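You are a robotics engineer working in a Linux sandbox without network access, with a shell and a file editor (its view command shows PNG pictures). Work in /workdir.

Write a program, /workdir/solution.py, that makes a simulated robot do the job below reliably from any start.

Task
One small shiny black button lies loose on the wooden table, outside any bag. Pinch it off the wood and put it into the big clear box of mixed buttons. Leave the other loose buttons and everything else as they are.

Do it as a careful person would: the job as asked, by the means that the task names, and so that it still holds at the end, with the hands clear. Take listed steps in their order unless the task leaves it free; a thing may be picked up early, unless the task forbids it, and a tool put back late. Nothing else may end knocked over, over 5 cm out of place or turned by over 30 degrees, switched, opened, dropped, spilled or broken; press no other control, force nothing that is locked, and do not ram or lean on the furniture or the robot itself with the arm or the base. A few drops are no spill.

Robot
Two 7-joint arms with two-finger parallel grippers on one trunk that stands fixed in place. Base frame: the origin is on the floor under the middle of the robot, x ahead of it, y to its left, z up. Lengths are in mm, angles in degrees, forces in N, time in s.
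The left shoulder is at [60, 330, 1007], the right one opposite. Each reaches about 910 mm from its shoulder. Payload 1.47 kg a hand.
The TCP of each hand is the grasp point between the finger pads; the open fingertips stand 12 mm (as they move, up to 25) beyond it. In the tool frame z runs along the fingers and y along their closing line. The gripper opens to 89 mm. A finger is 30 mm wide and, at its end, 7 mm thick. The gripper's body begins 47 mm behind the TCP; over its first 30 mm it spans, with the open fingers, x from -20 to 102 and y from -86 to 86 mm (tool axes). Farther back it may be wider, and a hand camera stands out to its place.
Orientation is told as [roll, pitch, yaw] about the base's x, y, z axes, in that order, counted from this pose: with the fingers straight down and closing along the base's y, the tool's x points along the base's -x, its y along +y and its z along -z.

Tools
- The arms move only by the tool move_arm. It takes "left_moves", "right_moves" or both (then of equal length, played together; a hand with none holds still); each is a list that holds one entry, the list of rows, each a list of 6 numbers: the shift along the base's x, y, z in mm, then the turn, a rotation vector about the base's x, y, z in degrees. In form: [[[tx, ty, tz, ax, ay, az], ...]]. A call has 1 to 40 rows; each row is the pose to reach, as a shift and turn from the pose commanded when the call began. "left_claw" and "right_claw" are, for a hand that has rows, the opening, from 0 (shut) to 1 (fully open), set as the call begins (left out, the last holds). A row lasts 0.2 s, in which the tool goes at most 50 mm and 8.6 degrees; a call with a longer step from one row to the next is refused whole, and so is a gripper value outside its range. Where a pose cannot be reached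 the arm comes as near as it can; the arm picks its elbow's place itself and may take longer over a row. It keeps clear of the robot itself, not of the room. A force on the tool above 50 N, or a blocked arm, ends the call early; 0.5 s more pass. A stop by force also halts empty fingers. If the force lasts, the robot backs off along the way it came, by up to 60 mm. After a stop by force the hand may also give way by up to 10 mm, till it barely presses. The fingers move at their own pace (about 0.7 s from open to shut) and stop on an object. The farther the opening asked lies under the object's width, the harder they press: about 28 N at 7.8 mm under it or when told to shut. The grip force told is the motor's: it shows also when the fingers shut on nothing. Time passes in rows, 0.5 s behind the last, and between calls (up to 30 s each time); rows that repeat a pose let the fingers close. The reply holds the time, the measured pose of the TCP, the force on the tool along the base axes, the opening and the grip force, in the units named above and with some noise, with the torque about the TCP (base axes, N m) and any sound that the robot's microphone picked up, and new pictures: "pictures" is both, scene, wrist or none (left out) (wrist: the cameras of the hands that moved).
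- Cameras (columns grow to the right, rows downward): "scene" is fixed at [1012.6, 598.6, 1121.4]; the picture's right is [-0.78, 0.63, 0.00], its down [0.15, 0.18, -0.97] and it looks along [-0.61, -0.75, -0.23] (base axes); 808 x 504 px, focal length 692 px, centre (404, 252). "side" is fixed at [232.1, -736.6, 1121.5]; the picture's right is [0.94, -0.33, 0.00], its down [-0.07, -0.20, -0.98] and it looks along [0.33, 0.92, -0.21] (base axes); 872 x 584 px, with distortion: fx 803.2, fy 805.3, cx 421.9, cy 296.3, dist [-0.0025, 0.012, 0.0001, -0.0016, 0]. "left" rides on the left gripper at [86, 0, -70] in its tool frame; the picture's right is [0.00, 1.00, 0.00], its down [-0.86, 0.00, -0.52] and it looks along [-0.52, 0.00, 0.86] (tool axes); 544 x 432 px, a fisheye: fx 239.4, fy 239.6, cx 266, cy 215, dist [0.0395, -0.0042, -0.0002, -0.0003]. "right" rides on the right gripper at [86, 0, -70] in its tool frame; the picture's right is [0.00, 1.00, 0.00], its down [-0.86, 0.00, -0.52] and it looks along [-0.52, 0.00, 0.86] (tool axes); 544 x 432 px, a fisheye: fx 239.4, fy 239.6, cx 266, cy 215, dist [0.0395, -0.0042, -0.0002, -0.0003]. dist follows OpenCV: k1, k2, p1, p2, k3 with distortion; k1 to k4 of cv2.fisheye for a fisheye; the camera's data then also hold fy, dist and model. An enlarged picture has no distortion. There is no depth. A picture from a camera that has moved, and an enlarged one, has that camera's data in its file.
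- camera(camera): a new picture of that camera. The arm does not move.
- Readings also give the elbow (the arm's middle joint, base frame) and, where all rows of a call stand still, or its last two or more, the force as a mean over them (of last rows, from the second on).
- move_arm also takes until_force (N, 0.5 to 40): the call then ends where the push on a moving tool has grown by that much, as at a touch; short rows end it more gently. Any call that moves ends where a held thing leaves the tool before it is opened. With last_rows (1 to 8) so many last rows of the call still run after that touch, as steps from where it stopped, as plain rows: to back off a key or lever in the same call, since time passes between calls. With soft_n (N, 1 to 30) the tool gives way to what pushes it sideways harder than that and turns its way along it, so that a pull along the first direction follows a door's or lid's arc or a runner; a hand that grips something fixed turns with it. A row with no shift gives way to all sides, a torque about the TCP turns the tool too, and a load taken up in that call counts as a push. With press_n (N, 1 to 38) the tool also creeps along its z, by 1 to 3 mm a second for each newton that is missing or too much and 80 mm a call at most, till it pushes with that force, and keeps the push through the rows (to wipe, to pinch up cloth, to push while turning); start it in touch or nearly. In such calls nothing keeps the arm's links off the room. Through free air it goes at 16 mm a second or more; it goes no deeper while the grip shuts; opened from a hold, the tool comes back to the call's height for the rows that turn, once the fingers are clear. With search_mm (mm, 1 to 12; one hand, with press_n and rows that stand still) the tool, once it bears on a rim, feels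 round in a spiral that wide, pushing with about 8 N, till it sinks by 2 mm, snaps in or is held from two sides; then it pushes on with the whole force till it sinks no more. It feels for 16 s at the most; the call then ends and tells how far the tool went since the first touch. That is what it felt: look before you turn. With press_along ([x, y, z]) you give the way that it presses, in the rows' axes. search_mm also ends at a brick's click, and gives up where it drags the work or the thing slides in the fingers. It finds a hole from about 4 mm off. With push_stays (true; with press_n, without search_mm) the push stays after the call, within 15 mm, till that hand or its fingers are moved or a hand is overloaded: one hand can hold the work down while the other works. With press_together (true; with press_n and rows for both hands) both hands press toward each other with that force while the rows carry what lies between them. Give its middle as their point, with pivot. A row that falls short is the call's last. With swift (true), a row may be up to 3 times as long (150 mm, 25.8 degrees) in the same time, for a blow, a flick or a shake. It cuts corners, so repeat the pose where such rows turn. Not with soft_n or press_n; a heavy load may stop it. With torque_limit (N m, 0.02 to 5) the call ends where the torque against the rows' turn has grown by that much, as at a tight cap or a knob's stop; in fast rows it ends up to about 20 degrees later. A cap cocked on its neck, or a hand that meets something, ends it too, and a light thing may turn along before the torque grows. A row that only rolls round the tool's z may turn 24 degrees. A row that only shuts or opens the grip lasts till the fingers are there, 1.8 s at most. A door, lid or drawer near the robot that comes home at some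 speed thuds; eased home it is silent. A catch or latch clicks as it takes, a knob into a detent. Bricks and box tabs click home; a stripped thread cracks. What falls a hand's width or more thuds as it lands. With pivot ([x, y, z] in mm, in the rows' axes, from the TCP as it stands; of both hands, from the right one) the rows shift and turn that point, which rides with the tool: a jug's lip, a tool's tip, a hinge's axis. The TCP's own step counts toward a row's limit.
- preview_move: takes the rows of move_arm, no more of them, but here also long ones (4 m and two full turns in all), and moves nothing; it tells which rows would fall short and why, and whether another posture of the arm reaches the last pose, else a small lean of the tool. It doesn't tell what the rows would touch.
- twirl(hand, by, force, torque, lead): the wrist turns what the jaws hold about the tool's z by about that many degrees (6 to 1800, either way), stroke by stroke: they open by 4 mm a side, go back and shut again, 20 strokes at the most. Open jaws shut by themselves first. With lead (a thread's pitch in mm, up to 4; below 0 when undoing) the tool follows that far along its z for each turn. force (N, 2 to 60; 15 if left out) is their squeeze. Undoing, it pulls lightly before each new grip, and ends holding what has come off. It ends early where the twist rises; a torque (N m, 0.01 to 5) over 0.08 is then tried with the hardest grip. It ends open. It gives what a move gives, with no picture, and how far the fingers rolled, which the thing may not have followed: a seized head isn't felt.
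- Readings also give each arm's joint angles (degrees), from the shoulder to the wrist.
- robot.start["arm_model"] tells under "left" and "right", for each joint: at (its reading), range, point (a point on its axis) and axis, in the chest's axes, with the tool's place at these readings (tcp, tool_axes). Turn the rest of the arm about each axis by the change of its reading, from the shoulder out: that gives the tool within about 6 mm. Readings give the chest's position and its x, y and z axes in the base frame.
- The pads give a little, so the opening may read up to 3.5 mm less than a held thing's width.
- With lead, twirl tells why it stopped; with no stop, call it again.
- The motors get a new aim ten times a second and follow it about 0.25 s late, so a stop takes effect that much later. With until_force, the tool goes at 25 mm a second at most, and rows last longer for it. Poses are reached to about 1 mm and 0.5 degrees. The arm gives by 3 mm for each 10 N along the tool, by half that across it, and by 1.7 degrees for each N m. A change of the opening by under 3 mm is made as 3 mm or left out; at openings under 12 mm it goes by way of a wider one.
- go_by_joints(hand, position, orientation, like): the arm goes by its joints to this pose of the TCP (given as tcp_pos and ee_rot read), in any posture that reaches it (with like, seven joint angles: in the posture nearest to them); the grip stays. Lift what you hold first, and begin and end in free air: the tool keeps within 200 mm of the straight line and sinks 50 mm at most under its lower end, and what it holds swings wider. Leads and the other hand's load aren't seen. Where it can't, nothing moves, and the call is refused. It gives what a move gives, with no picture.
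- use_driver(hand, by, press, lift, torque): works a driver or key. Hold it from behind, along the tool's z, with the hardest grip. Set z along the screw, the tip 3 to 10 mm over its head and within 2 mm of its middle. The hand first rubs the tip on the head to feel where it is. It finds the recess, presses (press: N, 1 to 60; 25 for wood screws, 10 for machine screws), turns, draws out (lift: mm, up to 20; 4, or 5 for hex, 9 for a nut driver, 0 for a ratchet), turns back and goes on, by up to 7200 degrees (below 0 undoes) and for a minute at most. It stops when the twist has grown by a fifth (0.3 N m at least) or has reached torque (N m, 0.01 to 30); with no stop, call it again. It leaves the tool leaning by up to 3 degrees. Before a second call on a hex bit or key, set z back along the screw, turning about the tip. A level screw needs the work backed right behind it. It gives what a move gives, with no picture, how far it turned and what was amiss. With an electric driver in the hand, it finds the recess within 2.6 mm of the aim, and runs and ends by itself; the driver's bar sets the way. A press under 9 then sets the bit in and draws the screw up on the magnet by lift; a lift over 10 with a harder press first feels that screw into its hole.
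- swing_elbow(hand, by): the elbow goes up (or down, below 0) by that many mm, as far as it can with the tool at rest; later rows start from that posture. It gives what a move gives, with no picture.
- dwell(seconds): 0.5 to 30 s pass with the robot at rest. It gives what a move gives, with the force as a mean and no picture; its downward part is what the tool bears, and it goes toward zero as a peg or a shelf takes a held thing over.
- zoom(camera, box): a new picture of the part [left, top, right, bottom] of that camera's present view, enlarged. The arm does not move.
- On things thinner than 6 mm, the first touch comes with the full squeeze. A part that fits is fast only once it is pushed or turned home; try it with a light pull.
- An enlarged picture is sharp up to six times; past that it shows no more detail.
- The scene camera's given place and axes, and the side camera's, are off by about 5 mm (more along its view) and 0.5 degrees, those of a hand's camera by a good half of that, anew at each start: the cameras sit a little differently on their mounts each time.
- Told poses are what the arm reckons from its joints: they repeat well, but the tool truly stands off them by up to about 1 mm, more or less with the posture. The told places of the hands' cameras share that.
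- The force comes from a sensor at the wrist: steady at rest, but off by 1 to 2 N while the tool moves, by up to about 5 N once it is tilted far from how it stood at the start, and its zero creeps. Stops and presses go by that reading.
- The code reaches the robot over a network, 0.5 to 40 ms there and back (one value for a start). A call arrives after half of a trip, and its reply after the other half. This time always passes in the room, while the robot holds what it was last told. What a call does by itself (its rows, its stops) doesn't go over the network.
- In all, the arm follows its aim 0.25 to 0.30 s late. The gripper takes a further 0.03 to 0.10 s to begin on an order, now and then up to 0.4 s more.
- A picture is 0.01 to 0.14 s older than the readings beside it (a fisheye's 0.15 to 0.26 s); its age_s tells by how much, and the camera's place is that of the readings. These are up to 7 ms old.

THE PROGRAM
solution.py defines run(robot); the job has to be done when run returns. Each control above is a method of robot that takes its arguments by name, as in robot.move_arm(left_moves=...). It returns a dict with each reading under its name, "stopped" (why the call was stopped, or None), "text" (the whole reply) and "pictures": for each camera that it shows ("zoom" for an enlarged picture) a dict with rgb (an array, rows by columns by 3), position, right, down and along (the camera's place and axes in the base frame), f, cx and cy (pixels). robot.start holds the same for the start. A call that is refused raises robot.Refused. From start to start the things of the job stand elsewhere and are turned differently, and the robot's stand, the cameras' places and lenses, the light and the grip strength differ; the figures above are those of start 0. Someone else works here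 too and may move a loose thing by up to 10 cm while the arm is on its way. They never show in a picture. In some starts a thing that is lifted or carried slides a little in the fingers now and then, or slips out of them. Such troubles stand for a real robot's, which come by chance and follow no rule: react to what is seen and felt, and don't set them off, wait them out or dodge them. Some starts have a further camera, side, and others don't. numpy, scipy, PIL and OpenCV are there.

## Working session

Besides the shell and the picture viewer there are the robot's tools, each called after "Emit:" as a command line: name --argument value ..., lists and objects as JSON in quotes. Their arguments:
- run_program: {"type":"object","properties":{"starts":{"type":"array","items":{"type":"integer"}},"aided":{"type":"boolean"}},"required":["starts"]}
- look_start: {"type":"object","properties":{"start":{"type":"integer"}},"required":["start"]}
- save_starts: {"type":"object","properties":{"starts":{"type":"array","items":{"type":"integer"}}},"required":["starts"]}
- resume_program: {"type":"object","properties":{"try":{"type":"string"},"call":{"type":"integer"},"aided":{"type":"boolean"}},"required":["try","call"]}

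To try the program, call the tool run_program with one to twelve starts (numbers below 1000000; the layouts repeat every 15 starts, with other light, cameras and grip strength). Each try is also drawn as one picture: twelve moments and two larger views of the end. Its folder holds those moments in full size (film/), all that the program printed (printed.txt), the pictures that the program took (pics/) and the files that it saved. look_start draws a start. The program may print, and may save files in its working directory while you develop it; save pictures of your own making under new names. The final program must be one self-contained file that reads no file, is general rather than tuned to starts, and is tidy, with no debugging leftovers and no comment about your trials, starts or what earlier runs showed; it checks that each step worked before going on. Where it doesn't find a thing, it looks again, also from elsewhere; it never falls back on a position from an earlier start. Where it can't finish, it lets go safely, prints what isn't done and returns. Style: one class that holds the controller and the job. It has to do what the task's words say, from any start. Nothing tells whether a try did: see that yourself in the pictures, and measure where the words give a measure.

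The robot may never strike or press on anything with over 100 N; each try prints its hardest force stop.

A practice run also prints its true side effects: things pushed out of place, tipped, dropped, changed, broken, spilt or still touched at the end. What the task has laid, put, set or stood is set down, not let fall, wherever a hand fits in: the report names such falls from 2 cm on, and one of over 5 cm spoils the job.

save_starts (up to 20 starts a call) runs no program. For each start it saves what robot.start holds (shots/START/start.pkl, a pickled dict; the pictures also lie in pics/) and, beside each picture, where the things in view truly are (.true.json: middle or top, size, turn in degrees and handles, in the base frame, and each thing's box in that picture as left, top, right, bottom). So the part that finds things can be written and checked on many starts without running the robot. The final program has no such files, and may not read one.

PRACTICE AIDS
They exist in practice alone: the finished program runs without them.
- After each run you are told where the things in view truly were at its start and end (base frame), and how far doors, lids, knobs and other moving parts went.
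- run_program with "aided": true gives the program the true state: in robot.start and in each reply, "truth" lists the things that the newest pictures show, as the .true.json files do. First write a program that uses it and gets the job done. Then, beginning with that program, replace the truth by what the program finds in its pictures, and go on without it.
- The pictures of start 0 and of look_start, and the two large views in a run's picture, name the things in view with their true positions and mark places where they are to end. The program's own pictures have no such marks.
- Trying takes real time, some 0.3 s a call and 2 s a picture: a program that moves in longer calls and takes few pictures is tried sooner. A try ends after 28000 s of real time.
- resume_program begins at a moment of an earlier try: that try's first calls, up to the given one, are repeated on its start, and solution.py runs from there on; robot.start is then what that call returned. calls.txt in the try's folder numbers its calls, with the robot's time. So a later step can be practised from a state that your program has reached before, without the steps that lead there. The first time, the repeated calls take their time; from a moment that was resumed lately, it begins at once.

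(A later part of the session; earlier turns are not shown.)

```bash
cd /workdir && wc -l job.py && cat job.py
```

```text
809 job.py
"""Pinch the loose black button off the table and set it down in the box of mixed buttons.

The left hand does the job; the right one stands aside and keeps its camera on the box.
Lengths are in mm, angles in degrees and forces in N.
"""
import cv2
import numpy as np
from scipy import ndimage
from scipy.spatial.transform import Rotation

# The things of the job.
BUTTON_WIDTH, BUTTON_THICKNESS = 12.0, 3.0
BOX_SIZE, BOX_HEIGHT, RIM_WIDTH = np.array([262.0, 178.0]), 78.0, 15.0

# The hand, in tool axes.
TOOL_DOWN = np.diag([-1.0, 1.0, -1.0])
CAMERA_MOUNT = np.array([86.0, 0.0, -70.0])
FULL_OPENING, OPENING = 89.0, 24.0
TIP = 25.3  # how far the fingertips stand beyond the TCP at small openings
FINGER_WIDTH, FINGER_THICKNESS = 30.0, 7.0
TIP_EDGE = 13.1  # x of the fingertips' outline as the hand's camera sees it
# Its parts as (height over the fingertips, least x, most x, half width along y).
HAND_PARTS = [(0, -15, 15, 19), (17, -15, 15, 27), (38, -20, 20, 45), (45, -20, 20, 58),
              (72, -20, 40, 62), (85, -20, 102, 62)]

# The arms.
SHOULDERS = {"left": (60.0, 330.0), "right": (60.0, -330.0)}
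UPRIGHT_REACH = 705.0  # how far from its shoulder an arm holds the tool upright
HAND_LENGTH = 220.0  # reach gained for each radian that the tool leans out
WRIST_RANGE = 165.0  # how far the last joint may roll either way
SLANT = 65.0  # how far the hand lies back, camera up, to reach under the box's rim
CORNER = 13.0  # how far the button then lies ahead of the TCP, between the fingers' low corners

# Where the hands look from, as (x, y, yaw); the left hand's places come in stereo pairs.
LOOK_Z = 1040.0
WATCH_POST = (620.0, -350.0, 5.0)
LOOKOUTS = [((650.0, 130.0, 45.0), (530.0, 150.0, 45.0)),
            ((700.0, 330.0, 45.0), (600.0, 390.0, 45.0)),
            ((400.0, 300.0, 90.0), (400.0, 180.0, 90.0)),
            ((620.0, 0.0, 10.0), (500.0, 0.0, 10.0))]
# Postures far from the joints' ends, with the hand upright and with it laid back.
UPRIGHT = [20.0, 0.0, 0.0, 100.0, 0.0, 80.0, -115.0]
LAID_BACK = [20.0, 0.0, 0.0, 130.0, 0.0, -20.0, 0.0]
MAP_CENTRE, MAP_HALF, MAP_STEP = (620.0, 100.0), 480.0, 3.0

WOOD, FILM = 0.28, 0.12  # least warmth of bare wood, and of wood seen through film
BOX_MATCH = 0.45  # least score of a fit that counts as the box
FREE = 0.7  # a button lies free if wood or film makes up this part of the ground around it
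CLEARANCE = 10.0  # kept between the moving hand and whatever is under it
CROSSING = BOX_HEIGHT + 7.0  # height of the fingertips as they carry the button over the rim
HOVER = BOX_HEIGHT + 25.0  # fingertips this high pass well over everything on the table
LANDING = (-30.0, 0.0)  # from the box's middle: far from its walls, on the side easier to reach
HEAP_DIP = 8.0  # how far the fingertips go below the highest buttons in the box
SETTLING = 30.0  # seconds that stirred buttons are given to come to rest
WELL_INSIDE = 40.0  # what is let go this far inside the rim lands on the heap
TOUCH = 3.0
ATTEMPTS, MISSES = 20, 8


def turn(yaw):
    cos, sin = np.cos(np.radians(yaw)), np.sin(np.radians(yaw))
    return np.array([[cos, -sin], [sin, cos]])


def tool_plane(yaw):
    """The x and y axes of the upright tool, as columns in the base's x and y."""
    return turn(yaw) @ TOOL_DOWN[:2, :2]


def square_grid(centre, half, step):
    ticks = np.arange(-half, half + step / 2, step)
    return np.dstack(np.meshgrid(centre[0] + ticks, centre[1] + ticks, indexing="ij"))


def at_height(points, z):
    return np.concatenate([points, np.full((*np.shape(points)[:-1], 1), z)], axis=-1)


def lean(places, hand="left"):
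    """Rotation vectors (radians) that lean the tool out as far as it takes to reach places."""
    outward = np.asarray(places)[..., :2] - SHOULDERS[hand]
    distance = np.linalg.norm(outward, axis=-1, keepdims=True)
    angle = np.clip((distance - UPRIGHT_REACH) / HAND_LENGTH, 0.0, 0.7)
    return angle * np.cross(at_height(outward / distance, 0.0), [0.0, 0.0, 1.0])


def tip_drop(place, slant):
    """How far the lower fingertip hangs under the TCP at this place, at the most."""
    angle = np.linalg.norm(lean(place)) + np.radians(slant)
    return TIP * np.cos(angle) + (OPENING / 2 + FINGER_THICKNESS) * np.sin(angle)


def sample(layer, grid, points):
    """The values that a layer over a square grid has at these points."""
    cells = (points - grid[0, 0]) / (grid[1, 0, 0] - grid[0, 0, 0])
    return ndimage.map_coordinates(layer, np.moveaxis(cells, -1, 0), order=0, mode="nearest")


def peak(score):
    return np.unravel_index(np.argmax(score), score.shape)


def blur(image, sigma):
    return cv2.GaussianBlur(image.astype(np.float32), (0, 0), sigma)


def mean_under(image, mask):
    """For each pixel, the image's mean under the mask centred on it."""
    kernel = (mask / mask.sum()).astype(np.float32)
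    return cv2.filter2D(image.astype(np.float32), -1, kernel, borderType=cv2.BORDER_CONSTANT)


def morph(mask, operation, diameter):
    size = int(round(diameter)) | 1
    disc = cv2.getStructuringElement(cv2.MORPH_ELLIPSE, (size, size))
    return cv2.morphologyEx(mask.astype(np.uint8), operation, disc) > 0


def warmth(image):
    """Red against blue, whatever the brightness: high on wood, 0 on grey, below 0 on blue."""
    return (image[..., 0] - image[..., 2]) / (image[..., 0] + image[..., 2] + 12.0)


def woody(image, least=WOOD):
    red, green, blue = np.moveaxis(image, -1, 0)
    hue = (green - blue) / np.maximum(red - blue, 1.0)
    return (warmth(image) > least) & (hue > 0.25) & (hue < 0.85)


def detail(image, fine, coarse):
    grey = np.log(image.mean(axis=-1) + 12.0)
    return blur(grey, fine) - blur(grey, coarse)


def project(picture, points):
    """Pixel columns and rows of base-frame points, and whether they lie in the picture."""
    axes = np.array([picture["right"], picture["down"], picture["along"]])
    x, y, z = np.moveaxis((points - picture["position"]) @ axes.T, -1, 0)
    radius = np.hypot(x, y) + 1e-9
    angle = np.arctan2(radius, z)
    if picture.get("model") == "fisheye":
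        reach = angle * np.polyval([*picture["dist"][::-1], 1.0], angle ** 2)
    else:
        reach = radius / np.maximum(z, 1e-3)
    column = picture["cx"] + picture["f"] * reach * x / radius
    row = picture["cy"] + picture.get("fy", picture["f"]) * reach * y / radius
    rows, columns = picture["rgb"].shape[:2]
    inside = (column > 0) & (column < columns - 1) & (row > 0) & (row < rows - 1)
    return column, row, inside & (angle < np.radians(61.0))


def behind_hand(picture, points):
    """Which points the hand, opened to OPENING, hides from its own camera."""
    x, y, z = np.moveaxis((points - picture["position"]) @ picture["tool"], -1, 0)
    scale = (CAMERA_MOUNT[0] - FINGER_WIDTH / 2) / np.maximum(-x, 1e-6)
    across, depth = np.abs(y * scale), CAMERA_MOUNT[2] + z * scale
    fingers = across < np.interp(depth, [-30, -15, 5, TIP], [62, 34, 29, 22])
    return (depth < -30) | (fingers & (depth < TIP + 5))


def colours_at(picture, points):
    column, row, inside = project(picture, points)
    image = cv2.remap(picture["rgb"], np.float32(column), np.float32(row), cv2.INTER_LINEAR)
    return image.astype(np.float32), inside


def top_view(picture, grid, z):
    """The picture laid onto a level grid at height z, and where it shows that grid."""
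    points = at_height(grid, z)
    image, inside = colours_at(picture, points)
    return image, inside & ~behind_hand(picture, points)


def likeness(pair, grid, z):
    """How well two pictures agree at each grid point, if what they show there is at height z."""
    (first, seen_first), (second, seen_second) = (top_view(p, grid, z) for p in pair)
    a, b = detail(first, 0.7, 4.0), detail(second, 0.7, 4.0)
    spread = np.sqrt((blur(a * a, 3.0) + 1e-4) * (blur(b * b, 3.0) + 1e-4))
    return blur(a * b, 3.0) / spread * (seen_first & seen_second), woody(first) & woody(second)


def table_height(pair, grid):
    """The height at which the wood in two pictures agrees best, or None."""
    levels = np.arange(LOOK_Z - 500.0, LOOK_Z - 150.0, 3.0)
    scores = []
    for z in levels:
        agreement, wood = likeness(pair, grid, z)
        scores.append(agreement[wood].sum() / max(wood.sum(), 2000))
    return levels[np.argmax(scores)] if max(scores) > 0.4 else None


def stereo_heights(pair, grid, table_z, step):
    """How high over the table the things on a grid stand; NaN where the pictures don't tell."""
    heights = np.arange(0.0, BOX_HEIGHT + 8.0, step)
    agreement = np.array([likeness(pair, grid, table_z + height)[0] for height in heights])
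    return np.where(agreement.max(axis=0) > 0.6, heights[agreement.argmax(axis=0)], np.nan)


def fit_box(picture, grid, table_z):
    """(score, middle, yaw) of the best bright rim of the box's size around a busy filling."""
    step = grid[1, 0, 0] - grid[0, 0, 0]
    image, seen = top_view(picture, grid, table_z + BOX_HEIGHT)
    slope = np.gradient(blur(np.log(image[..., 2] + 15.0), 3.0 / step), step)
    hessian = np.array([np.gradient(part, step) for part in slope])
    busy = np.sqrt(blur(detail(image, 1.5 / step, 6.0 / step) ** 2, 6.0 / step)) * seen
    busy = np.minimum(busy / np.percentile(busy[seen], 95), 1.0)
    around = square_grid((0.0, 0.0), 56 * step, step)
    best = (0.0, None, None)
    for yaw in range(-90, 90, 2):
        outward = np.abs(around @ turn(yaw)) - BOX_SIZE / 2
        bends = [np.einsum("i,ijkl,j->kl", axis, hessian, axis) for axis in turn(yaw).T]
        rim = 0.0
        for across, along in ((0, 1), (1, 0)):
            ridge = np.clip((-bends[across] - np.abs(bends[along])) / 0.005, 0.0, 1.0) * seen
            sides = (np.abs(outward[..., across] + 4.0) < 2.0) & (outward[..., along] < -30.0)
            rim = rim + mean_under(ridge, sides) / 2
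        score = rim * mean_under(busy, (outward < -25.0).all(axis=-1))
        if score.max() > best[0]:
            best = (score.max(), grid[peak(score)], yaw)
    return best


def black_buttons(picture, centre, half, table_z):
    """Every dark, colourless spot of the button's size that has some wood or film around it."""
    step = 0.4
    grid = square_grid(centre, half, step)
    image, seen = top_view(picture, grid, table_z + BUTTON_THICKNESS)
    image = blur(image, 1.0)
    red = image[..., 0]
    ground = cv2.morphologyEx(red, cv2.MORPH_CLOSE, np.ones((int(22 / step),) * 2, np.uint8))
    dark = seen & ((red < 0.45 * ground) | ((red < 0.62 * ground) & (warmth(image) < 0.2)))
    dark = morph(morph(dark, cv2.MORPH_CLOSE, 2.0 / step), cv2.MORPH_OPEN, 2.0 / step)
    # The seams between the boards are dark too, but brown.
    colourless = morph(dark & (warmth(image) < 0.3), cv2.MORPH_OPEN, 2.0 / step)
    labels = ndimage.label(dark & morph(colourless, cv2.MORPH_DILATE, 6.0 / step))[0]
    pad, found = int(8 / step), []
    for label, bounds in enumerate(ndimage.find_objects(labels), 1):
        if any(part.start < pad or part.stop > len(grid) - pad for part in bounds):
            continue
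        window = tuple(slice(part.start - pad, part.stop + pad) for part in bounds)
        spot, patch = labels[window] == label, image[window]
        outward = ndimage.distance_transform_edt(~spot) * step
        ring = (outward > 2.5) & (outward < 7.0)
        around = np.median(patch[ring], axis=0)
        body = spot & (warmth(patch) < max(0.55 * warmth(around), 0.12))  # without its shadow
        if not max(16.0 / step ** 2, 0.3 * spot.sum()) < body.sum() < 240.0 / step ** 2:
            continue
        points, colour = grid[window][body], np.median(patch[body], axis=0)
        spread, axes = np.linalg.eigh(np.cov(points.T))
        width, length = 4 * np.sqrt(np.abs(spread))
        free = woody(patch, FILM)[ring].mean()
        if (7.0 < length < 21.0 and free > 0.35 and seen[window][ring].mean() > 0.9
                and warmth(colour) > -0.2 and colour.max() < 0.55 * around.mean()):
            found.append({"place": points.mean(axis=0), "axis": axes[:, 1], "free": free,
                          "on_edge": width < 0.7 * length,
                          "on_wood": woody(patch)[ring].mean() > 0.8})
    return found


def between_jaws(picture, opening, aim):
    """The button's tool x and y near `aim`, and the camera's error that the fingertips show."""
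    grid = square_grid((0.0, 0.0), 32.0, 0.25)
    points = picture["tcp"] + at_height(grid, TIP) @ picture["tool"].T
    image = blur(colours_at(picture, points)[0], 1.0)
    # The ground is warmer than the button and the fingers, or, where film covers it, brighter.
    ground = np.maximum(warmth(image), 0.0) + 0.3 * np.log(image[..., 0] + 12.0)
    x, y = np.moveaxis(grid, -1, 0)
    back, out = TIP_EDGE - x, np.abs(y) - opening / 2
    tips = (back > 0) & (back < 4) & (out > 0) & (out < FINGER_THICKNESS)
    beside = (back > -3) & (back < 4) & (out > -3) & (out < FINGER_THICKNESS + 4) & ~tips
    score = mean_under(ground, beside) - mean_under(ground, tips)
    score *= np.abs(grid).max(axis=-1) < 10.0
    if score.max() < 0.18:
        return None, None
    camera_error = grid[peak(score)]
    flat = np.hypot(x, y) - BUTTON_WIDTH / 2
    on_edge = np.maximum(np.abs(x) - 6.5, np.abs(y) - BUTTON_THICKNESS / 2)
    best, found = 0.18, None
    for outline, parallax in ((flat, 3.0), (on_edge, 8.5)):
        places = grid - camera_error + [parallax, 0.0]
        in_gap = (np.abs(places - aim) < [10.0, opening / 2 - 4.0]).all(axis=-1)
        beside = (outline > 0.5) & (outline < 2.0)
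        score = (mean_under(ground, beside) - mean_under(ground, outline < 0.0)) * in_gap
        if score.max() > best:
            best, found = score.max(), places[peak(score)]
    return found, camera_error


def hand_underside(yaw, margin):
    """Points under the hand's parts, from the TCP, and their heights over the fingertips."""
    points = square_grid((0.0, 0.0), 120.0, MAP_STEP).reshape(-1, 2)
    x, y = (points @ tool_plane(yaw)).T
    heights = np.full(len(points), np.inf)
    for height, least, most, half in reversed(HAND_PARTS):
        heights[(x > least - margin) & (x < most + margin) & (np.abs(y) < half + margin)] = height
    return points[np.isfinite(heights)], heights[np.isfinite(heights)]


def sight_lines():
    """Points on the camera's lines of sight to the fingertips: tool x and y, and height."""
    tips = np.array([[TIP_EDGE + 4.0, side * (OPENING / 2 + 4.0), 0.0] for side in (-1, 0, 1)])
    camera = [*CAMERA_MOUNT[:2], TIP - CAMERA_MOUNT[2]]
    lines = tips + np.linspace(0.2, 1.0, 20)[:, None, None] * (camera - tips)
    return lines[..., :2], lines[..., 2]


class ButtonJob:
    def __init__(self, robot):
        self.robot = robot
        self.state = robot.start
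        self.yaw, self.slant = 0.0, 0.0
        self.camera_error = np.zeros(3)  # how far the left camera is off its told place (tool axes)
        self.map = square_grid(MAP_CENTRE, MAP_HALF, MAP_STEP)
        self.wood = np.zeros(self.map.shape[:2], bool)
< truncated lines 317-513 >
...ns_on_table(self, picture, centre, half):
        """The black buttons on the table that an enlarged part of this picture shows."""
        close_up = self.enlarge(picture, centre, half, self.table_z)
        buttons = black_buttons(close_up, centre, half, self.table_z) if close_up else []
        return [{**button, "picture": close_up} for button in buttons
                if self.outside_box(button["place"]) > -10.0
                and sample(self.inland, self.map, button["place"][None])[0]
                > (-5.0 if button["free"] > FREE else 10.0)]

    def is_new(self, button):
        """Whether the first pictures show nothing as black where this button lies now."""
        grid = square_grid(button["place"], 12.0, 1.0)
        views = [top_view(picture, grid, self.seen_z)
                 for picture in [button["picture"], *self.first_pictures]]
        tones = [blur(image.max(axis=-1) + 2.0 * np.ptp(image, axis=-1), 1.5)[seen].min()
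                 for image, seen in views if seen.mean() > 0.8]
        return len(tones) > 1 and min(tones[1:]) > 1.5 * tones[0]

    def is_loose(self, button):
        """Whether this is surely the loose button, and not one in a bag."""
        moved = np.linalg.norm(button["place"] - self.last_place)
        return button["on_wood"] or (button["free"] > FREE
                                     and (moved < 3 * BUTTON_WIDTH or self.is_new(button)))

    def scan(self, picture):
        """Yield the black buttons in the left camera's view, going through it tile by tile."""
        pitch = 0.6 * (picture["position"][2] - self.table_z)
        ahead = picture["position"][:2] + 0.2 * pitch * turn(self.yaw)[:, 0]
        tiles = square_grid(ahead, pitch, pitch).reshape(-1, 2)
        for centre in sorted(tiles, key=lambda tile: np.linalg.norm(tile - ahead)):
            image, seen = top_view(picture, square_grid(centre, pitch / 2, 3.0), self.table_z)
            if (seen & woody(image)).mean() > 0.02:
                yield from self.buttons_on_table(picture, centre, pitch / 2 + 20.0)

    def sightings(self):
        """Yield the black buttons seen from where the hand is, then from every lookout."""
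        yield from self.scan(self.look())
        for lookouts in LOOKOUTS:
            pair = []
            for lookout in lookouts:
                pair.append(self.look_from(lookout))
                self.map_wood(pair[-1])
                yield from self.scan(pair[-1])
            self.map_relief(pair)

    def search(self):
        """The loose button, else the likeliest one that has come to lie among things; or None."""
        newcomers = []
        for button in self.sightings():
            if self.is_loose(button):
                return button
            if self.is_new(button):
                newcomers.append(button)
        return max(newcomers, key=lambda button: button["free"], default=None)

    # Pinching

    def plan_pinch(self, button):
        """The yaw, and the button's place along the pads, that leave the hand the most room."""
        place, step = button["place"], 0.5
        grid = square_grid(place, 45.0, step)
        image, seen = top_view(button["picture"], grid, self.table_z)
        warm = warmth(blur(image, 1.0))
        distance = np.linalg.norm(grid - place, axis=-1)
        ground = np.median(warm[(distance > 9.0) & (distance < 14.0)])
        foreign = seen & (warm < 0.72 * ground) & (distance > 9.0)
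        foreign = morph(foreign, cv2.MORPH_OPEN, 1.5 / step) | (distance > 60.0)
        crowding = np.clip(1.0 - ndimage.distance_transform_edt(~foreign) * step / 5.0, 0.0, 1.0)
        sweep = square_grid((0.0, 0.0), OPENING / 2 + FINGER_THICKNESS, 1.0).reshape(-1, 2)
        sweep = sweep[np.abs(sweep[:, 0]) <= FINGER_WIDTH / 2]
        obstacles = self.obstacles()
        sight, sight_heights = sight_lines()
        yaws, plans = np.arange(-20, 325, 5), []
        rolls = self.state["left_joint angles"][-1] + yaws - self.yaw
        for yaw in yaws[np.abs(rolls) < WRIST_RANGE]:
            axes = tool_plane(yaw)
            points, heights = hand_underside(yaw, 3.0 + len(self.missed_yaws))
            points, heights = points[heights > 20.0], heights[heights > 20.0]
            # A button that shoots out of the jaws goes along their closing line.
            shot = sample(self.inland, self.map, place + np.outer([-40.0, 40.0], axes[:, 1])).min()
            cost = max(50.0 - shot, 0.0) / 5.0 + abs(yaw - 45.0) / 60.0
            cost += sum(abs(yaw - missed) < 15.0 for missed in self.missed_yaws)
            if button["on_edge"]:
                cost += 200.0 * (button["axis"] @ axes[:, 1]) ** 2
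            for offset in range(-11, 12):
                centre = place - offset * axes[:, 0]
                clash = sample(obstacles, self.map, centre + points) - heights
                crowd = sample(crowding, grid, centre + sweep @ axes.T).sum()
                hidden = sample(obstacles, self.map, centre + sight @ axes.T) > sight_heights
                plans.append((cost + offset ** 2 / 12.0 + crowd / 8.0 + 10.0 * hidden.any()
                              + np.maximum(clash, 0.0).sum() / 20.0, yaw, offset))
        return min(plans)[1:]

    def straddle(self, place, yaw, offset):
        """Stand the open fingers on the table on both sides of the button."""
        axes, aim = tool_plane(yaw), np.array([offset, 0.0])
        self.travel(self.over(place - axes @ aim, HOVER), yaw)
        felt = self.table_z != self.seen_z
        for _ in range(3):
            if not self.feel_down(-20.0) or self.tip_height() > (5.0 if felt else 18.0):
                return False
            tips = self.tcp() - [0.0, 0.0, TIP]
            picture = self.enlarge(self.look(), tips[:2], 30.0, tips[2])
            seen, camera_error = between_jaws(picture, self.opening(), aim)
            if seen is None:
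                return False
            error = seen - aim
            if np.abs(error).max() < 2.5:
                self.camera_error[:2] = camera_error
                self.table_z = min(self.table_z, tips[2]) if felt else tips[2]
                return True
            self.travel([self.tcp() + [0.0, 0.0, 16.0], self.tcp() + [*(axes @ error), 16.0]])
        return False

    def squeeze(self):
        """Shut the fingers while they bear lightly on what is under them."""
        press = {"press_n": TOUCH, "press_along": [0.0, 0.0, -1.0]}
        self.stay(**press)
        self.stay(4, opening=0.0, **press)

    def step_up(self):
        """Stand the fingertips on a larger button that the black one lies on."""
        self.stay(4, opening=OPENING)
        self.move(self.over(self.tcp()[:2], 2 * BUTTON_THICKNESS))
        self.stay(4, opening=BUTTON_WIDTH + 3.0)
        self.feel_down(0.0)

    def pinch(self, button):
        """Look at the button from straight above, then take it between the fingertips."""
        self.last_place = place = button["place"]
        self.rise()
        aside = place - CAMERA_MOUNT[0] * tool_plane(self.yaw)[:, 0]
        self.travel(self.over(aside, HOVER), opening=OPENING)
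        buttons = [seen for seen in self.buttons_on_table(self.look(), place, 70.0)
                   if np.linalg.norm(seen["place"] - place) < 30.0]
        if not buttons:
            return False
        button = max(buttons, key=lambda seen: seen["free"])
        yaw, offset = self.plan_pinch(button)
        if self.straddle(button["place"], yaw, offset):
            self.squeeze()
            if self.opening() > BUTTON_WIDTH + 6.0:
                self.step_up()
                self.squeeze()
            by_faces = button["on_edge"] and abs(self.opening() - BUTTON_THICKNESS) < 1.0
            if self.holding() and (by_faces or self.opening() > BUTTON_WIDTH - 4.0):
                return True
        self.missed_yaws.append(yaw)
        return False

    def is_cramped(self, button):
        """Whether the box leaves an upright hand too little room to pinch the button."""
        return self.outside_box(button["place"]) < (45.0 if len(self.missed_yaws) > 1 else 15.0)

    def open_wood(self, near):
        """A place on the table, near this one, with bare wood all around."""
        room = ndimage.distance_transform_edt(morph(self.wood, cv2.MORPH_CLOSE, 3.0)) * MAP_STEP
        way = np.linalg.norm(self.map - near, axis=-1)
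        return self.map[peak(np.minimum(room, 30.0) - way / 10.0)]

    def pinch_by_corners(self, place, outward):
        """Take the button between the low corners of the laid-back fingers and back off."""
        stand_off = self.tcp()
        picture = self.enlarge(self.look(), place, 35.0, self.table_z)
        picture["position"] = picture["position"] - picture["tool"] @ self.camera_error
        buttons = black_buttons(picture, place, 35.0, self.table_z)
        if buttons:
            behind = max(buttons, key=lambda seen: seen["free"])["place"] + CORNER * outward
            self.move(self.over(behind, 3.0), step=12.0, until_force=TOUCH)
            self.feel_down(-20.0)
            self.squeeze()
            if not self.holding():
                self.stay(4, opening=OPENING)
            self.move([self.tcp() + [*(4.0 * outward), 10.0], stand_off], step=15.0)
        return self.holding()

    def draw_out(self, place):
        """Reach under the box's rim with the hand laid back and move the button to open wood."""
        middle, yaw = self.box
        spot = (place - middle) @ turn(yaw)
        side = np.argmax(np.abs(spot) - BOX_SIZE / 2)
        outward = np.sign(spot[side]) * turn(yaw)[:, side]
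        stand_off = place + 85.0 * outward
        if not self.swing_to(*stand_off, np.degrees(np.arctan2(outward[1], outward[0])), SLANT):
            return
        self.travel(self.over(stand_off, HOVER), opening=OPENING)
        if not self.feel_down(CLEARANCE) and self.pinch_by_corners(place, outward):
            self.last_place = self.open_wood(stand_off)
            self.move(self.over(self.last_place + CORNER * outward, CLEARANCE))
            self.feel_down(-20.0)
        self.let_go()
        self.swing_to(*self.lookouts[1])

    # Carrying

    def route(self, goal):
        """TCP positions of a low way to the goal, round tall things and back from the edge."""
        obstacles = self.obstacles()
        lowest = np.zeros_like(obstacles)
        points, heights = hand_underside(self.yaw, CLEARANCE)
        for height in np.unique(heights):
            cells = np.rint(points[heights == height] / MAP_STEP).astype(int) + 40
            footprint = np.zeros((81, 81), np.uint8)
            footprint[tuple(cells.T)] = 1
            lowest = np.maximum(lowest, cv2.dilate(obstacles, footprint) - height)
        toll = 1.0 + lowest / 10.0 + np.clip(50.0 - self.inland, 0.0, None) / 15.0
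        toll += 20.0 * np.linalg.norm(lean(self.map), axis=-1)
        start = self.tcp()[:2]
        bends = square_grid((start + goal) / 2, 240.0, 15.0).reshape(-1, 1, 2)
        t = np.linspace(0.0, 1.0, 121)[:, None]
        curves = (1 - t) ** 2 * start + 2 * t * (1 - t) * bends + t ** 2 * goal
        steps = np.linalg.norm(np.gradient(curves, axis=1), axis=-1)
        best = np.argmin((sample(toll, self.map, curves) * steps).sum(axis=1))
        curve, way = curves[best], np.cumsum(steps[best])
        needed = np.minimum(sample(lowest, self.map, curve) + CLEARANCE, CROSSING)
        count = min(int(way[-1] / 22.0) + 2, 30)
        stops, stride = np.linspace(way[0], way[-1], count, retstep=True)
        # The arm lags behind its aim, so it starts to climb a whole stride early.
        return [self.over(curve[np.abs(way - stop).argmin()],
                          needed[(way > stop - stride / 2) & (way < stop + stride)].max())
                for stop in stops]

    def carry(self):
        """Take the button over the rim, as low as is safe all the way; False if it slips out."""
        self.follow_box()
        for _ in range(3):
            self.move(self.route(self.box[0] + LANDING))
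            if self.holding():
                self.follow_box()
            if not self.holding():
                return False
            if self.outside_box(self.tcp()[:2]) < -WELL_INSIDE:
                return True
        raise RuntimeError("the hand did not get over the box")

    def lower_to_heap(self):
        """Bring the button down to the others, then ease off so that any it met can settle."""
        self.feel_down(self.heap_top - HEAP_DIP)
        if self.holding() and self.tip_height() > self.heap_top + 5.0:
            raise RuntimeError("the fingers did not get down to the buttons in the box")
        self.move(self.tcp() + [0.0, 0.0, HEAP_DIP / 2])
        self.take(self.robot.dwell(seconds=SETTLING / 3))

    def table_is_clear(self):
        """Draw the hand back, let all come to rest and see that the button has stayed in."""
        self.look_from(self.lookouts[1])
        self.take(self.robot.dwell(seconds=SETTLING))
        return not any(map(self.is_loose, self.scan(self.look()))) and not self.thud

    # The job

    def put_button_in_box(self):
        over_box = drawing = False
        for _ in range(ATTEMPTS):
            button = self.search()
            if not button and self.thud:
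                raise RuntimeError("it was heard to fall and was not found again")
            if not button and over_box:
                print("The button slipped out over the box and is nowhere on the table.")
                return
            if not button:
                raise RuntimeError("no loose black button was found on the table")
            self.thud = over_box = False
            drawing = not drawing and self.is_cramped(button)
            if drawing:
                self.draw_out(button["place"])
                continue
            if self.pinch(button) and self.carry():
                self.lower_to_heap()
            self.last_place = self.tcp()[:2]
            self.let_go()
            inside = -self.outside_box(self.last_place)
            if inside > WELL_INSIDE and self.table_is_clear():
                return
            if len(self.missed_yaws) == MISSES:
                raise RuntimeError("it could not be pinched where it lies")
            over_box = inside > -CLEARANCE
        raise RuntimeError("the button would not stay in the fingers")

    def back_out(self):
        """Lay a button that is still held back on the table, and lift the hand clear."""
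        if self.holding():
            self.move(self.route(self.last_place))
            self.feel_down(-20.0)
        self.let_go()

    def run(self):
        try:
            self.get_ready()
            self.survey()
            self.put_button_in_box()
            print("Done: the black button is in the box.")
        except (RuntimeError, self.robot.Refused) as reason:
            print(f"Not done: the black button is not in the box, since {reason}.")
            self.back_out()


def run(robot):
    ButtonJob(robot).run()
```

```bash
cd /workdir && cat devwrap.py; echo ------; cat exp15.py; echo -----; ls; ls runs | tail -5
```

```text
# ---- development wrapper ----
import pickle, time as _time, sys as _sys
_run = run
class _Proxy:
    def __init__(s, r):
        s._r = r; s.start = r.start; s.Refused = r.Refused; s.log = [("start", "start", {}, r.start)]; s.f = open("log.txt", "w")
    def __getattr__(s, n):
        def f(**k):
            fr = _sys._getframe(1); names = []
            while fr and fr.f_code.co_name not in ("run", "put_button_in_box"): names.append(fr.f_code.co_name); fr = fr.f_back
            tag = "/".join(x for x in names[::-1] if x not in ("play", "<listcomp>", "move"))
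            o = getattr(s._r, n)(**k)
            s.log.append((tag, n, k, o))
            b = [(t["centre"], t.get("tilt")) for t in o.get("truth", []) or [] if t["name"] == "small button" and t["size"][0] == 12.0][:1]
            rows = len((k.get("left_moves") or [[]])[0])
            print(len(s.log) - 1, tag, n, rows or "", o.get("time_s"), (o.get("stopped") or "")[:75], o.get("left_tcp_pos", ""), o.get("left_ee_rot", [""] * 3)[2], o.get("left_contact_force", ""), o.get("left_gripper_width", ""), o.get("left_gripper_force", ""), o.get("heard") or "", b or "", file=s.f, flush=True)
            return o
        return f
def _trace(cls, name, px):
    g = getattr(cls, name) if cls else globals()[name]
    def w(*a, **k):
        r = g(*a, **k)
        with np.printoptions(precision=1, suppress=True):
            extra = ""
            if name in ("carry", "pinch", "table_is_clear"):
                j = px.job = a[0]; extra = f"h={j.tip_height():.0f} w={j.state['left_gripper_width']} out={j.outside_box(j.tcp()[:2]):.0f}"
                if not r: px.short.append(f"{name}:NO({extra})")
            if name == "buttons_on_table":
                if r: print("   >> seen", [{k: v for k, v in b.items() if k != "picture"} for b in r], file=px.f, flush=True)
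            else: print("   >>", name, np.array(r).round(0).tolist() if name == "route" else r, extra, file=px.f, flush=True)
        return r
    if cls: setattr(cls, name, w)
    else: globals()[name] = w
def run(robot):
    px = _Proxy(robot); px.short = []
    for n in ("measure_heap", "plan_pinch", "route", "buttons_on_table", "carry", "pinch", "table_is_clear"): _trace(ButtonJob, n, px)
    for n in ("between_jaws", "fit_box", "table_height"): _trace(None, n, px)
    try:
        _run(px); j = px.job
        tr = [(t, o["time_s"], [x["centre"] for x in o["truth"] if x["name"] == "small button" and x["size"][0] == 12.0]) for t, n, k, o in px.log if n in ("move_arm", "dwell") and o.get("truth")]
        last = max(i for i, (t, s, c) in enumerate(tr) if "carry" in t or "lower" in t)
        c = np.array([c[0] for t, s, c in tr[last:] if c]); L = (c[:, :2] - j.box[0]) @ turn(j.box[1])
        px.short.append(f"at {L[0][0]:.0f},{L[0][1]:.0f} z {c[0][2]-740:.0f}>{c[-1][2]-740:.0f} d " + ",".join(f"{v:.0f}" for v in np.linalg.norm(np.diff(c, axis=0), axis=1)[:8]) + f" t={tr[-1][1]-tr[last][1]:.1f}")
        j.move([300.0, 620.0, 1150.0], 150.0)
    finally:
        print(" ".join(px.short)[:600])
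        if KEEP:
            for t, n, k, o in px.log:
                for p in o.get("pictures", {}).values(): p["rgb"] = cv2.imencode(".jpg", p["rgb"], [1, 97])[1]
            pickle.dump(px.log, open("log.pkl", "wb"))
KEEP = True
------

class Y(ButtonJob):
    def take(self, reply):
        ButtonJob.take(self, reply)
        b = [t for t in reply.get("truth") or [] if t["name"] == "small button" and t["size"][0] == 12.0]
        if b: self.b = np.array(b[0]["centre"], float); self.bt = b[0]["tilt"]
        b = [t for t in reply.get("truth") or [] if t["name"] == "button box"]
        if b: self.tb = np.array(b[0]["centre"][:2], float)
        import sys
        fr = sys._getframe(1); names = []
        while fr and fr.f_code.co_name != "go": names.append(fr.f_code.co_name); fr = fr.f_back
        if hasattr(self, "b") and hasattr(self, "tb") and reply.get("left_joint angles"):
            cap = [t["centre"][:2] for t in reply.get("truth") or [] if "cap" in t["name"]]
            print("/".join(n for n in names[::-1] if n not in ("play", "move")), (reply.get("stopped") or "")[30:60], ((self.tcp()[:2] - self.tb) @ turn(-44)).round(), round(self.tcp()[2] - 740), np.round(reply["left_ee_rot"]), reply["left_gripper_width"], self.loc(), np.round(reply["left_joint angles"]).astype(int), np.round(reply["left_elbow"]).astype(int), cap, file=open("log.txt", "a"))
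        if self.slant and reply.get("left_joint angles"): self.J.append(reply["left_joint angles"] + [reply["left_elbow"][2]])
    def loc(self): return ",".join(f"{v:.0f}" for v in [*((self.b[:2] - self.tb) @ turn(-44)), self.b[2] - 740])
    def lay(self, goal):
        """test fixture: put the button at a box-local place with the laid-back hand"""
        out = -turn(-44)[:, 0]; place = self.b[:2].copy(); g = self.tb + turn(-44) @ goal
        assert self.swing_to(*(place + 85 * out), 136.0, SLANT)
        self.travel(self.over(place + 85 * out, CLEARANCE), opening=OPENING)
        for _ in range(3):
            if self.pinch_by_corners(self.b[:2].copy(), out):
                self.move([self.over(g + 60 * out, CLEARANCE), self.over(g + 20 * out, 5)], step=20.); self.move(self.over(g + CORNER * out, 2), step=5.0, until_force=TOUCH); self.feel_down(-20); self.stay(4, opening=OPENING)
                self.move([self.tcp() + [*(4 * out), 10], self.over(g + 85 * out, CLEARANCE)], step=15.0); break
        self.let_go(); self.swing_to(*self.lookouts[1]); self.look(); self.stay()
    def go(self, goals):
        self.J = []; self.get_ready(); self.survey()
        for _ in range(4):
            ok = self.pinch(self.search())
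            if ok: self.move(self.route(self.tb + turn(-44) @ [-200, -18])); ok = self.holding(); self.feel_down(-20)
            self.let_go()
            if ok: break
        self.look(); self.stay(); t0 = self.tb.copy()
        for goal in goals:
            self.lay(goal); print(self.loc(), end=" ")
            for _ in range(2):
                b = self.search()
                if not b: print("unseen"); break
                print(f"d={self.outside_box(b['place']):.0f}", end=" "); self.draw_out(b["place"]); self.look(); self.stay(); print(">", self.loc(), end=" ")
                if self.outside_box(self.b[:2]) > 40: break
            print(";", end=" ")
            if self.outside_box(self.b[:2]) < 40: break
        J = np.array(self.J); print("\n", J.min(0).round(), J.max(0).round(), self.tb - t0)
        self.move([300.0, 620.0, 1150.0], 150.0)
-----
__pycache__
base.py
blobs.pkl
cases.pkl
cmp.pkl
data.py
devwrap.py
dl.py
exp1.py
exp10.py
exp11.py
exp12.py
exp13.py
exp14.py
exp15.py
exp2.py
exp3.py
exp4.py
exp5.py
exp6.py
exp7.py
exp8.py
exp9.py
exph.py
explore8.py
geo.py
hd.py
heaps.pkl
jaws.pkl
job.py
job_try.py
job_v1.py
job_v10.py
job_v2.py
job_v3.py
job_v4.py
job_v5.py
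job_v6.py
job_v7.py
job_v8.py
job_v9.py
mont.py
ov.py
pics
ref.pkl
runs
shots
solution.py
spots.pkl
start0
t1.py
t10.py
t11.py
t12.py
t13.py
t14.py
t15.py
t16.py
t17.py
t18.py
t19.py
t2.py
t20.py
t21.py
t22.py
t23.py
t24.py
t25.py
t26.py
t3.py
t30.py
t31.py
t32.py
t33.py
t34.py
t35.py
t36.py
t37.py
t38.py
t39.py
t4.py
t40.py
t41.py
t42.py
t5.py
t50.py
t51.py
t52.py
t53.py
t54.py
t55.py
t56.py
t57.py
t58.py
t59.py
t6.py
t60.py
t61.py
t62.py
t63.py
t64.py
t65.py
t66.py
t7.py
t8.py
t9.py
v
vis.py
056_start165
056_start170
057_start162
057_start165
057_start170
```

```bash
cd /workdir && sed -n 308,520p job.py
```

```text
    def __init__(self, robot):
        self.robot = robot
        self.state = robot.start
        self.yaw, self.slant = 0.0, 0.0
        self.camera_error = np.zeros(3)  # how far the left camera is off its told place (tool axes)
        self.map = square_grid(MAP_CENTRE, MAP_HALF, MAP_STEP)
        self.wood = np.zeros(self.map.shape[:2], bool)
        self.relief = np.full(self.map.shape[:2], np.nan)  # heights over the table
        self.inland = None  # distances from the table's edge, below 0 off the table
        self.seen_z = None  # the table's height as the left camera sees it
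        self.table_z = None  # the same, until the fingers have felt it
        self.box = None  # its middle and yaw
        self.lookouts = None  # the pair of places from which it was found
        self.first_pictures = []  # how the table looked before anything was touched
        self.heap_top = None  # how high the buttons lie in the box
        self.last_place = np.full(2, np.inf)  # where the button was last seen or held
        self.missed_yaws = []
        self.thud = False  # whether something was heard to fall since the last pinch began

    # Moving

    def take(self, reply):
        self.state = reply
        self.thud = self.thud or "thud" in (reply.get("heard") or "")

    def tcp(self, hand="left"):
        return np.array(self.state[f"{hand}_tcp_pos"], float)

    def attitude(self, hand="left"):
        return Rotation.from_euler("xyz", self.state[f"{hand}_ee_rot"], degrees=True)

    def opening(self):
        return self.state["left_gripper_width"]

    def holding(self):
        return self.state["left_gripper_force"] > 5.0 and 1.2 < self.opening() < BUTTON_WIDTH + 2.0

    def tip_height(self):
        return self.tcp()[2] - tip_drop(self.tcp(), self.slant) - self.table_z

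    def over(self, place, height):
        """The TCP position that puts the fingertips this high over a place on the table."""
        return np.array([*place, self.table_z + height + tip_drop(place, self.slant)])

    def rows(self, points, yaw, hand="left", step=45.0):
        """Rows that take a hand through these TCP positions, fingers down, at this yaw."""
        wanted = Rotation.from_euler("yz", [self.slant, yaw], degrees=True)
        twist = wanted * self.attitude(hand).inv()
        rows = [np.zeros(6)]
        for point in np.reshape(points, (-1, 3)):
            swing = (Rotation.from_rotvec(lean(point, hand)) * twist).as_rotvec(degrees=True)
            goal = np.array([point - self.tcp(hand), swing]).ravel()
            way, angle = np.linalg.norm((goal - rows[-1]).reshape(2, 3), axis=1)
            rows.extend(np.linspace(rows[-1], goal, int(max(way / step, angle / 8.0)) + 2)[1:])
        return np.array(rows[1:]).tolist()

    def play(self, rows, hand="left", opening=None, **options):
        """Play rows on one hand; returns why the call stopped early, if it did."""
        options[f"{hand}_moves"] = [rows]
        if opening is not None:
            options[f"{hand}_claw"] = opening / FULL_OPENING
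        self.take(self.robot.move_arm(**options))
        return self.state["stopped"]

    def move(self, points, yaw=None, step=45.0, **options):
        self.yaw = self.yaw if yaw is None else yaw
        return self.play(self.rows(points, self.yaw, step=step), **options)

    def travel(self, points, yaw=None, **options):
        """A move through free air, in which nothing may stop the hand."""
        while yaw is not None and abs(yaw - self.yaw) > 150.0:
            self.travel(self.tcp(), (yaw + self.yaw) / 2)
        stopped = self.move(points, yaw, **options)
        if stopped:
            raise RuntimeError(f"the hand was stopped on its way ({stopped})")

    def stay(self, count=1, **options):
        return self.play([[0.0] * 6] * count, **options)

    def rise(self):
        if self.table_z is not None and self.tip_height() < HOVER - 2.0:
            self.move(self.over(self.tcp()[:2], HOVER), step=20.0)

    def feel_down(self, lowest):
        """Go straight down till the fingers touch; False if they meet nothing over `lowest`."""
        return bool(self.move(self.over(self.tcp()[:2], lowest), step=4.0, until_force=TOUCH))

    def let_go(self):
        """Open the fingers a little and draw them straight out."""
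        for _ in range(3):
            self.stay(opening=OPENING)
            if self.opening() > BUTTON_WIDTH + 6.0:
                break
        self.rise()

    def swing_to(self, x, y, yaw, slant=0.0):
        """Take the left arm to a place high up in a good posture; False if it has none there."""
        if self.tcp()[2] < LOOK_Z - 20.0:
            self.travel([*self.tcp()[:2], LOOK_Z])
        try:
            self.take(self.robot.go_by_joints(hand="left", position=[x, y, LOOK_Z],
                                              orientation=[0.0, slant, yaw],
                                              like=LAID_BACK if slant else UPRIGHT))
        except self.robot.Refused:
            self.slant = 0.0
            return False
        self.yaw, self.slant = yaw, slant
        return True

    def get_ready(self):
        post = [*WATCH_POST[:2], LOOK_Z + 60.0]
        if self.play(self.rows(post, WATCH_POST[2], "right"), "right", OPENING):
            raise RuntimeError("the right hand was stopped on its way aside")
        self.swing_to(*LOOKOUTS[0][1])

    # Looking

    def placed(self, picture, hand):
        """The picture, with the pose of the hand that took it."""
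        tool = self.attitude(hand).as_matrix() @ TOOL_DOWN
        return {**picture, "tcp": self.tcp(hand), "tool": tool}

    def look(self, hand="left"):
        """A picture from a hand's camera, once the arms have come to rest."""
        self.take(self.robot.dwell(seconds=0.5))
        return self.placed(self.robot.camera(camera=hand)["pictures"][hand], hand)

    def look_from(self, lookout):
        self.rise()
        self.travel([*lookout[:2], LOOK_Z], lookout[2], opening=OPENING)
        return self.look()

    def enlarge(self, picture, centre, half, z):
        """A sharp picture of a level square in the left camera's view, or None if out of view."""
        column, row, inside = project(picture, at_height(square_grid(centre, half, half / 10), z))
        if inside.mean() < 0.15:
            return None
        box = [int(column[inside].min()), int(row[inside].min()),
               int(column[inside].max()) + 1, int(row[inside].max()) + 1]
        return self.placed(self.robot.zoom(camera="left", box=box)["pictures"]["zoom"], "left")

    def map_wood(self, picture):
        """Add a picture to the maps of the bare wood and of the table's edge."""
        image, seen = top_view(picture, self.map, self.table_z)
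        self.wood |= seen & woody(blur(image, 0.7))
        labels = ndimage.label(morph(self.wood, cv2.MORPH_OPEN, 15.0 / MAP_STEP))[0]
        areas = np.bincount(labels.ravel(), weights=labels.ravel() > 0)
        boards = np.argwhere((areas > 0.1 * areas.max())[labels])[:, ::-1].astype(np.int32)
        table = cv2.fillConvexPoly(np.zeros(labels.shape, np.uint8), cv2.convexHull(boards), 1)
        self.inland = MAP_STEP * (ndimage.distance_transform_edt(table)
                                  - ndimage.distance_transform_edt(1 - table))

    def map_relief(self, pair):
        """Add a stereo pair to the map of how high things stand on the table."""
        self.relief = np.fmin(self.relief, stereo_heights(pair, self.map, self.seen_z, 4.0))

    def measure_heap(self, pair):
        """Find how high the buttons lie in the box; False if the pictures don't tell."""
        grid = square_grid(self.box[0], 84.0, 1.2)
        heights = stereo_heights(pair, grid, self.seen_z, 1.0)[self.outside_box(grid) < -55.0]
        if np.isfinite(heights).mean() < 0.5:
            return False
        self.heap_top = min(np.nanpercentile(heights, 97), BOX_HEIGHT)
        return True

    def survey(self):
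        """Map the table, find the box on it and measure how high the buttons lie in it."""
        for self.lookouts in LOOKOUTS:
            pair = [self.look_from(lookout) for lookout in self.lookouts]
            self.table_z = self.seen_z = self.seen_z or table_height(pair, self.map)
            if self.table_z is None:
                continue
            for picture in pair:
                self.map_wood(picture)
            self.map_relief(pair)
            self.first_pictures += pair
            fits = [fit_box(picture, self.map, self.table_z) for picture in pair]
            score, *self.box = max(fits, key=lambda fit: fit[0])
            if score > BOX_MATCH and self.measure_heap(pair):
                return
        raise RuntimeError("the box of buttons was not found on the table")

    def follow_box(self):
        """Check with the right hand's camera that nobody has moved the box."""
        score, middle, yaw = fit_box(self.look("right"), self.map, self.table_z)
        if score > BOX_MATCH and np.linalg.norm(middle - self.box[0]) > 30.0:
            self.box = [middle, yaw]

    def outside_box(self, points):
        """How far points lie outside the box's rim, seen from above; below 0 inside."""
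        middle, yaw = self.box
        return (np.abs((points - middle) @ turn(yaw)) - BOX_SIZE / 2).max(axis=-1)

    def obstacles(self):
        """The map of how high things stand; what could not be measured counts as tall."""
        heights = np.where(self.wood | (self.inland < 2 * MAP_STEP), 0.0, self.relief)
        gap, nearest = ndimage.distance_transform_edt(np.isnan(heights), return_indices=True)
        heights = np.where(gap * MAP_STEP < 15.0, heights[tuple(nearest)], BOX_HEIGHT)
        heights = ndimage.median_filter(heights, size=5)
        heights[self.outside_box(self.map) < 0.0] = BOX_HEIGHT
        heights[self.outside_box(self.map) < -RIM_WIDTH] = self.heap_top
        return np.minimum(heights, BOX_HEIGHT)

    def buttons_on_table(self, picture, centre, half):
        """The black buttons on the table that an enlarged part of this picture shows."""
        close_up = self.enlarge(picture, centre, half, self.table_z)
        buttons = black_buttons(close_up, centre, half, self.table_z) if close_up else []
        return [{**button, "picture": close_up} for button in buttons
                if self.outside_box(button["place"]) > -10.0
                and sample(self.inland, self.map, button["place"][None])[0]
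                > (-5.0 if button["free"] > FREE else 10.0)]

    def is_new(self, button):
```

```bash
cd /workdir && cp job.py job_v11a.py; cut -c1-220 runs/057_start162/log.txt | grep -n draw_out | head -40; cat runs/057_start162/printed.txt
```

```text
45:draw_out/swing_to  [-231.   26.] 300 [  0.  65. 137.] 24.4 -141,28,1 [ -9   6  11 131 -71 -39  45] [ 143  333 1293] [[577.0, 317.0]]
46:draw_out/travel  [-230.   26.] 131 [ -1.  65. 135.] 24.4 -141,28,1 [  0  32   7 138 -41 -54   4] [ 259  324 1229] [[577.0, 317.0]]
47:draw_out/feel_down  [-230.   26.] 37 [  1.  65. 136.] 24.4 -141,28,1 [  2  50   6 131 -36 -63  -4] [ 318  317 1155] [[577.0, 317.0]]
48:draw_out/pinch_by_corners/look  [-230.   25.] 37 [  1.  65. 136.] 24.4 -141,28,1 [  2  50   6 131 -36 -63  -4] [ 318  317 1155] [[577.0, 317.0]]
49:draw_out/pinch_by_corners  [-154.   27.] 30 [ -1.  65. 135.] 24.4 -141,28,1 [  5  56   9 117 -33 -54  -3] [ 329  297 1130] []
50:draw_out/pinch_by_corners/feel_down the force on the tool changed  [-154.   27.] 24 [ -1.  65. 135.] 24.4 -141,28,1 [  5  57   9 116 -33 -54  -3] [ 331  297 1125] []
51:draw_out/pinch_by_corners/squeeze/stay  [-154.   27.] 24 [ -1.  65. 135.] 24.0 -141,28,1 [  5  57   9 116 -33 -54  -3] [ 331  297 1125] []
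52:draw_out/pinch_by_corners/squeeze/stay  [-154.   26.] 24 [  0.  65. 136.] 12.0 -141,27,1 [  5  57   9 116 -33 -55  -3] [ 332  297 1124] []
53:draw_out/pinch_by_corners  [-231.   26.] 37 [  0.  65. 136.] 12.0 -218,27,14 [  1  50   7 131 -36 -62  -5] [ 317  318 1156] [[582.0, 315.0]]
54:draw_out  [-256.  -12.] 37 [  0.  65. 136.] 12.0 -243,-11,14 [  4  48   7 140 -31 -68 -10] [ 313  305 1162] [[582.0, 315.0]]
55:draw_out/feel_down the force on the tool changed  [-256.  -11.] 24 [  0.  65. 136.] 12.0 -243,-11,1 [  4  51   7 138 -31 -69 -10] [ 320  304 1150] [[582.0, 315.0]]
56:draw_out/let_go/stay  [-256.  -11.] 24 [ -0.  65. 136.] 24.4 -243,-11,1 [  4  52   7 138 -31 -70 -11] [ 321  304 1148] [[582.0, 315.0]]
57:draw_out/let_go/rise  [-256.  -12.] 130 [  0.  65. 136.] 24.4 -243,-11,1 [  1  28   9 147 -35 -58  -1] [ 245  319 1240] [[582.0, 315.0]]
58:draw_out/swing_to/travel  [-257.  -11.] 300 [ -0.  65. 136.] 24.4 -243,-11,1 [ -7  -2  11 140 -67 -39  42] [ 104  326 1301] [[582.0, 315.0]]
59:draw_out/swing_to  [-291.   26.] 300 [-0.  0. 45.] 24.4 -243,-11,1 [  16    5    6   99    0   76 -114] [ 132  305 1295] [[582.0, 315.0]]
-141,28,1 d=5 > -243,-11,1 ; 
 [  -7.  -71. -136.   99.  -67.  -70. -114. 1071.] [ 154.   57.   11.  149.   -0.   76.   42. 1301.] [0. 0.]
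```

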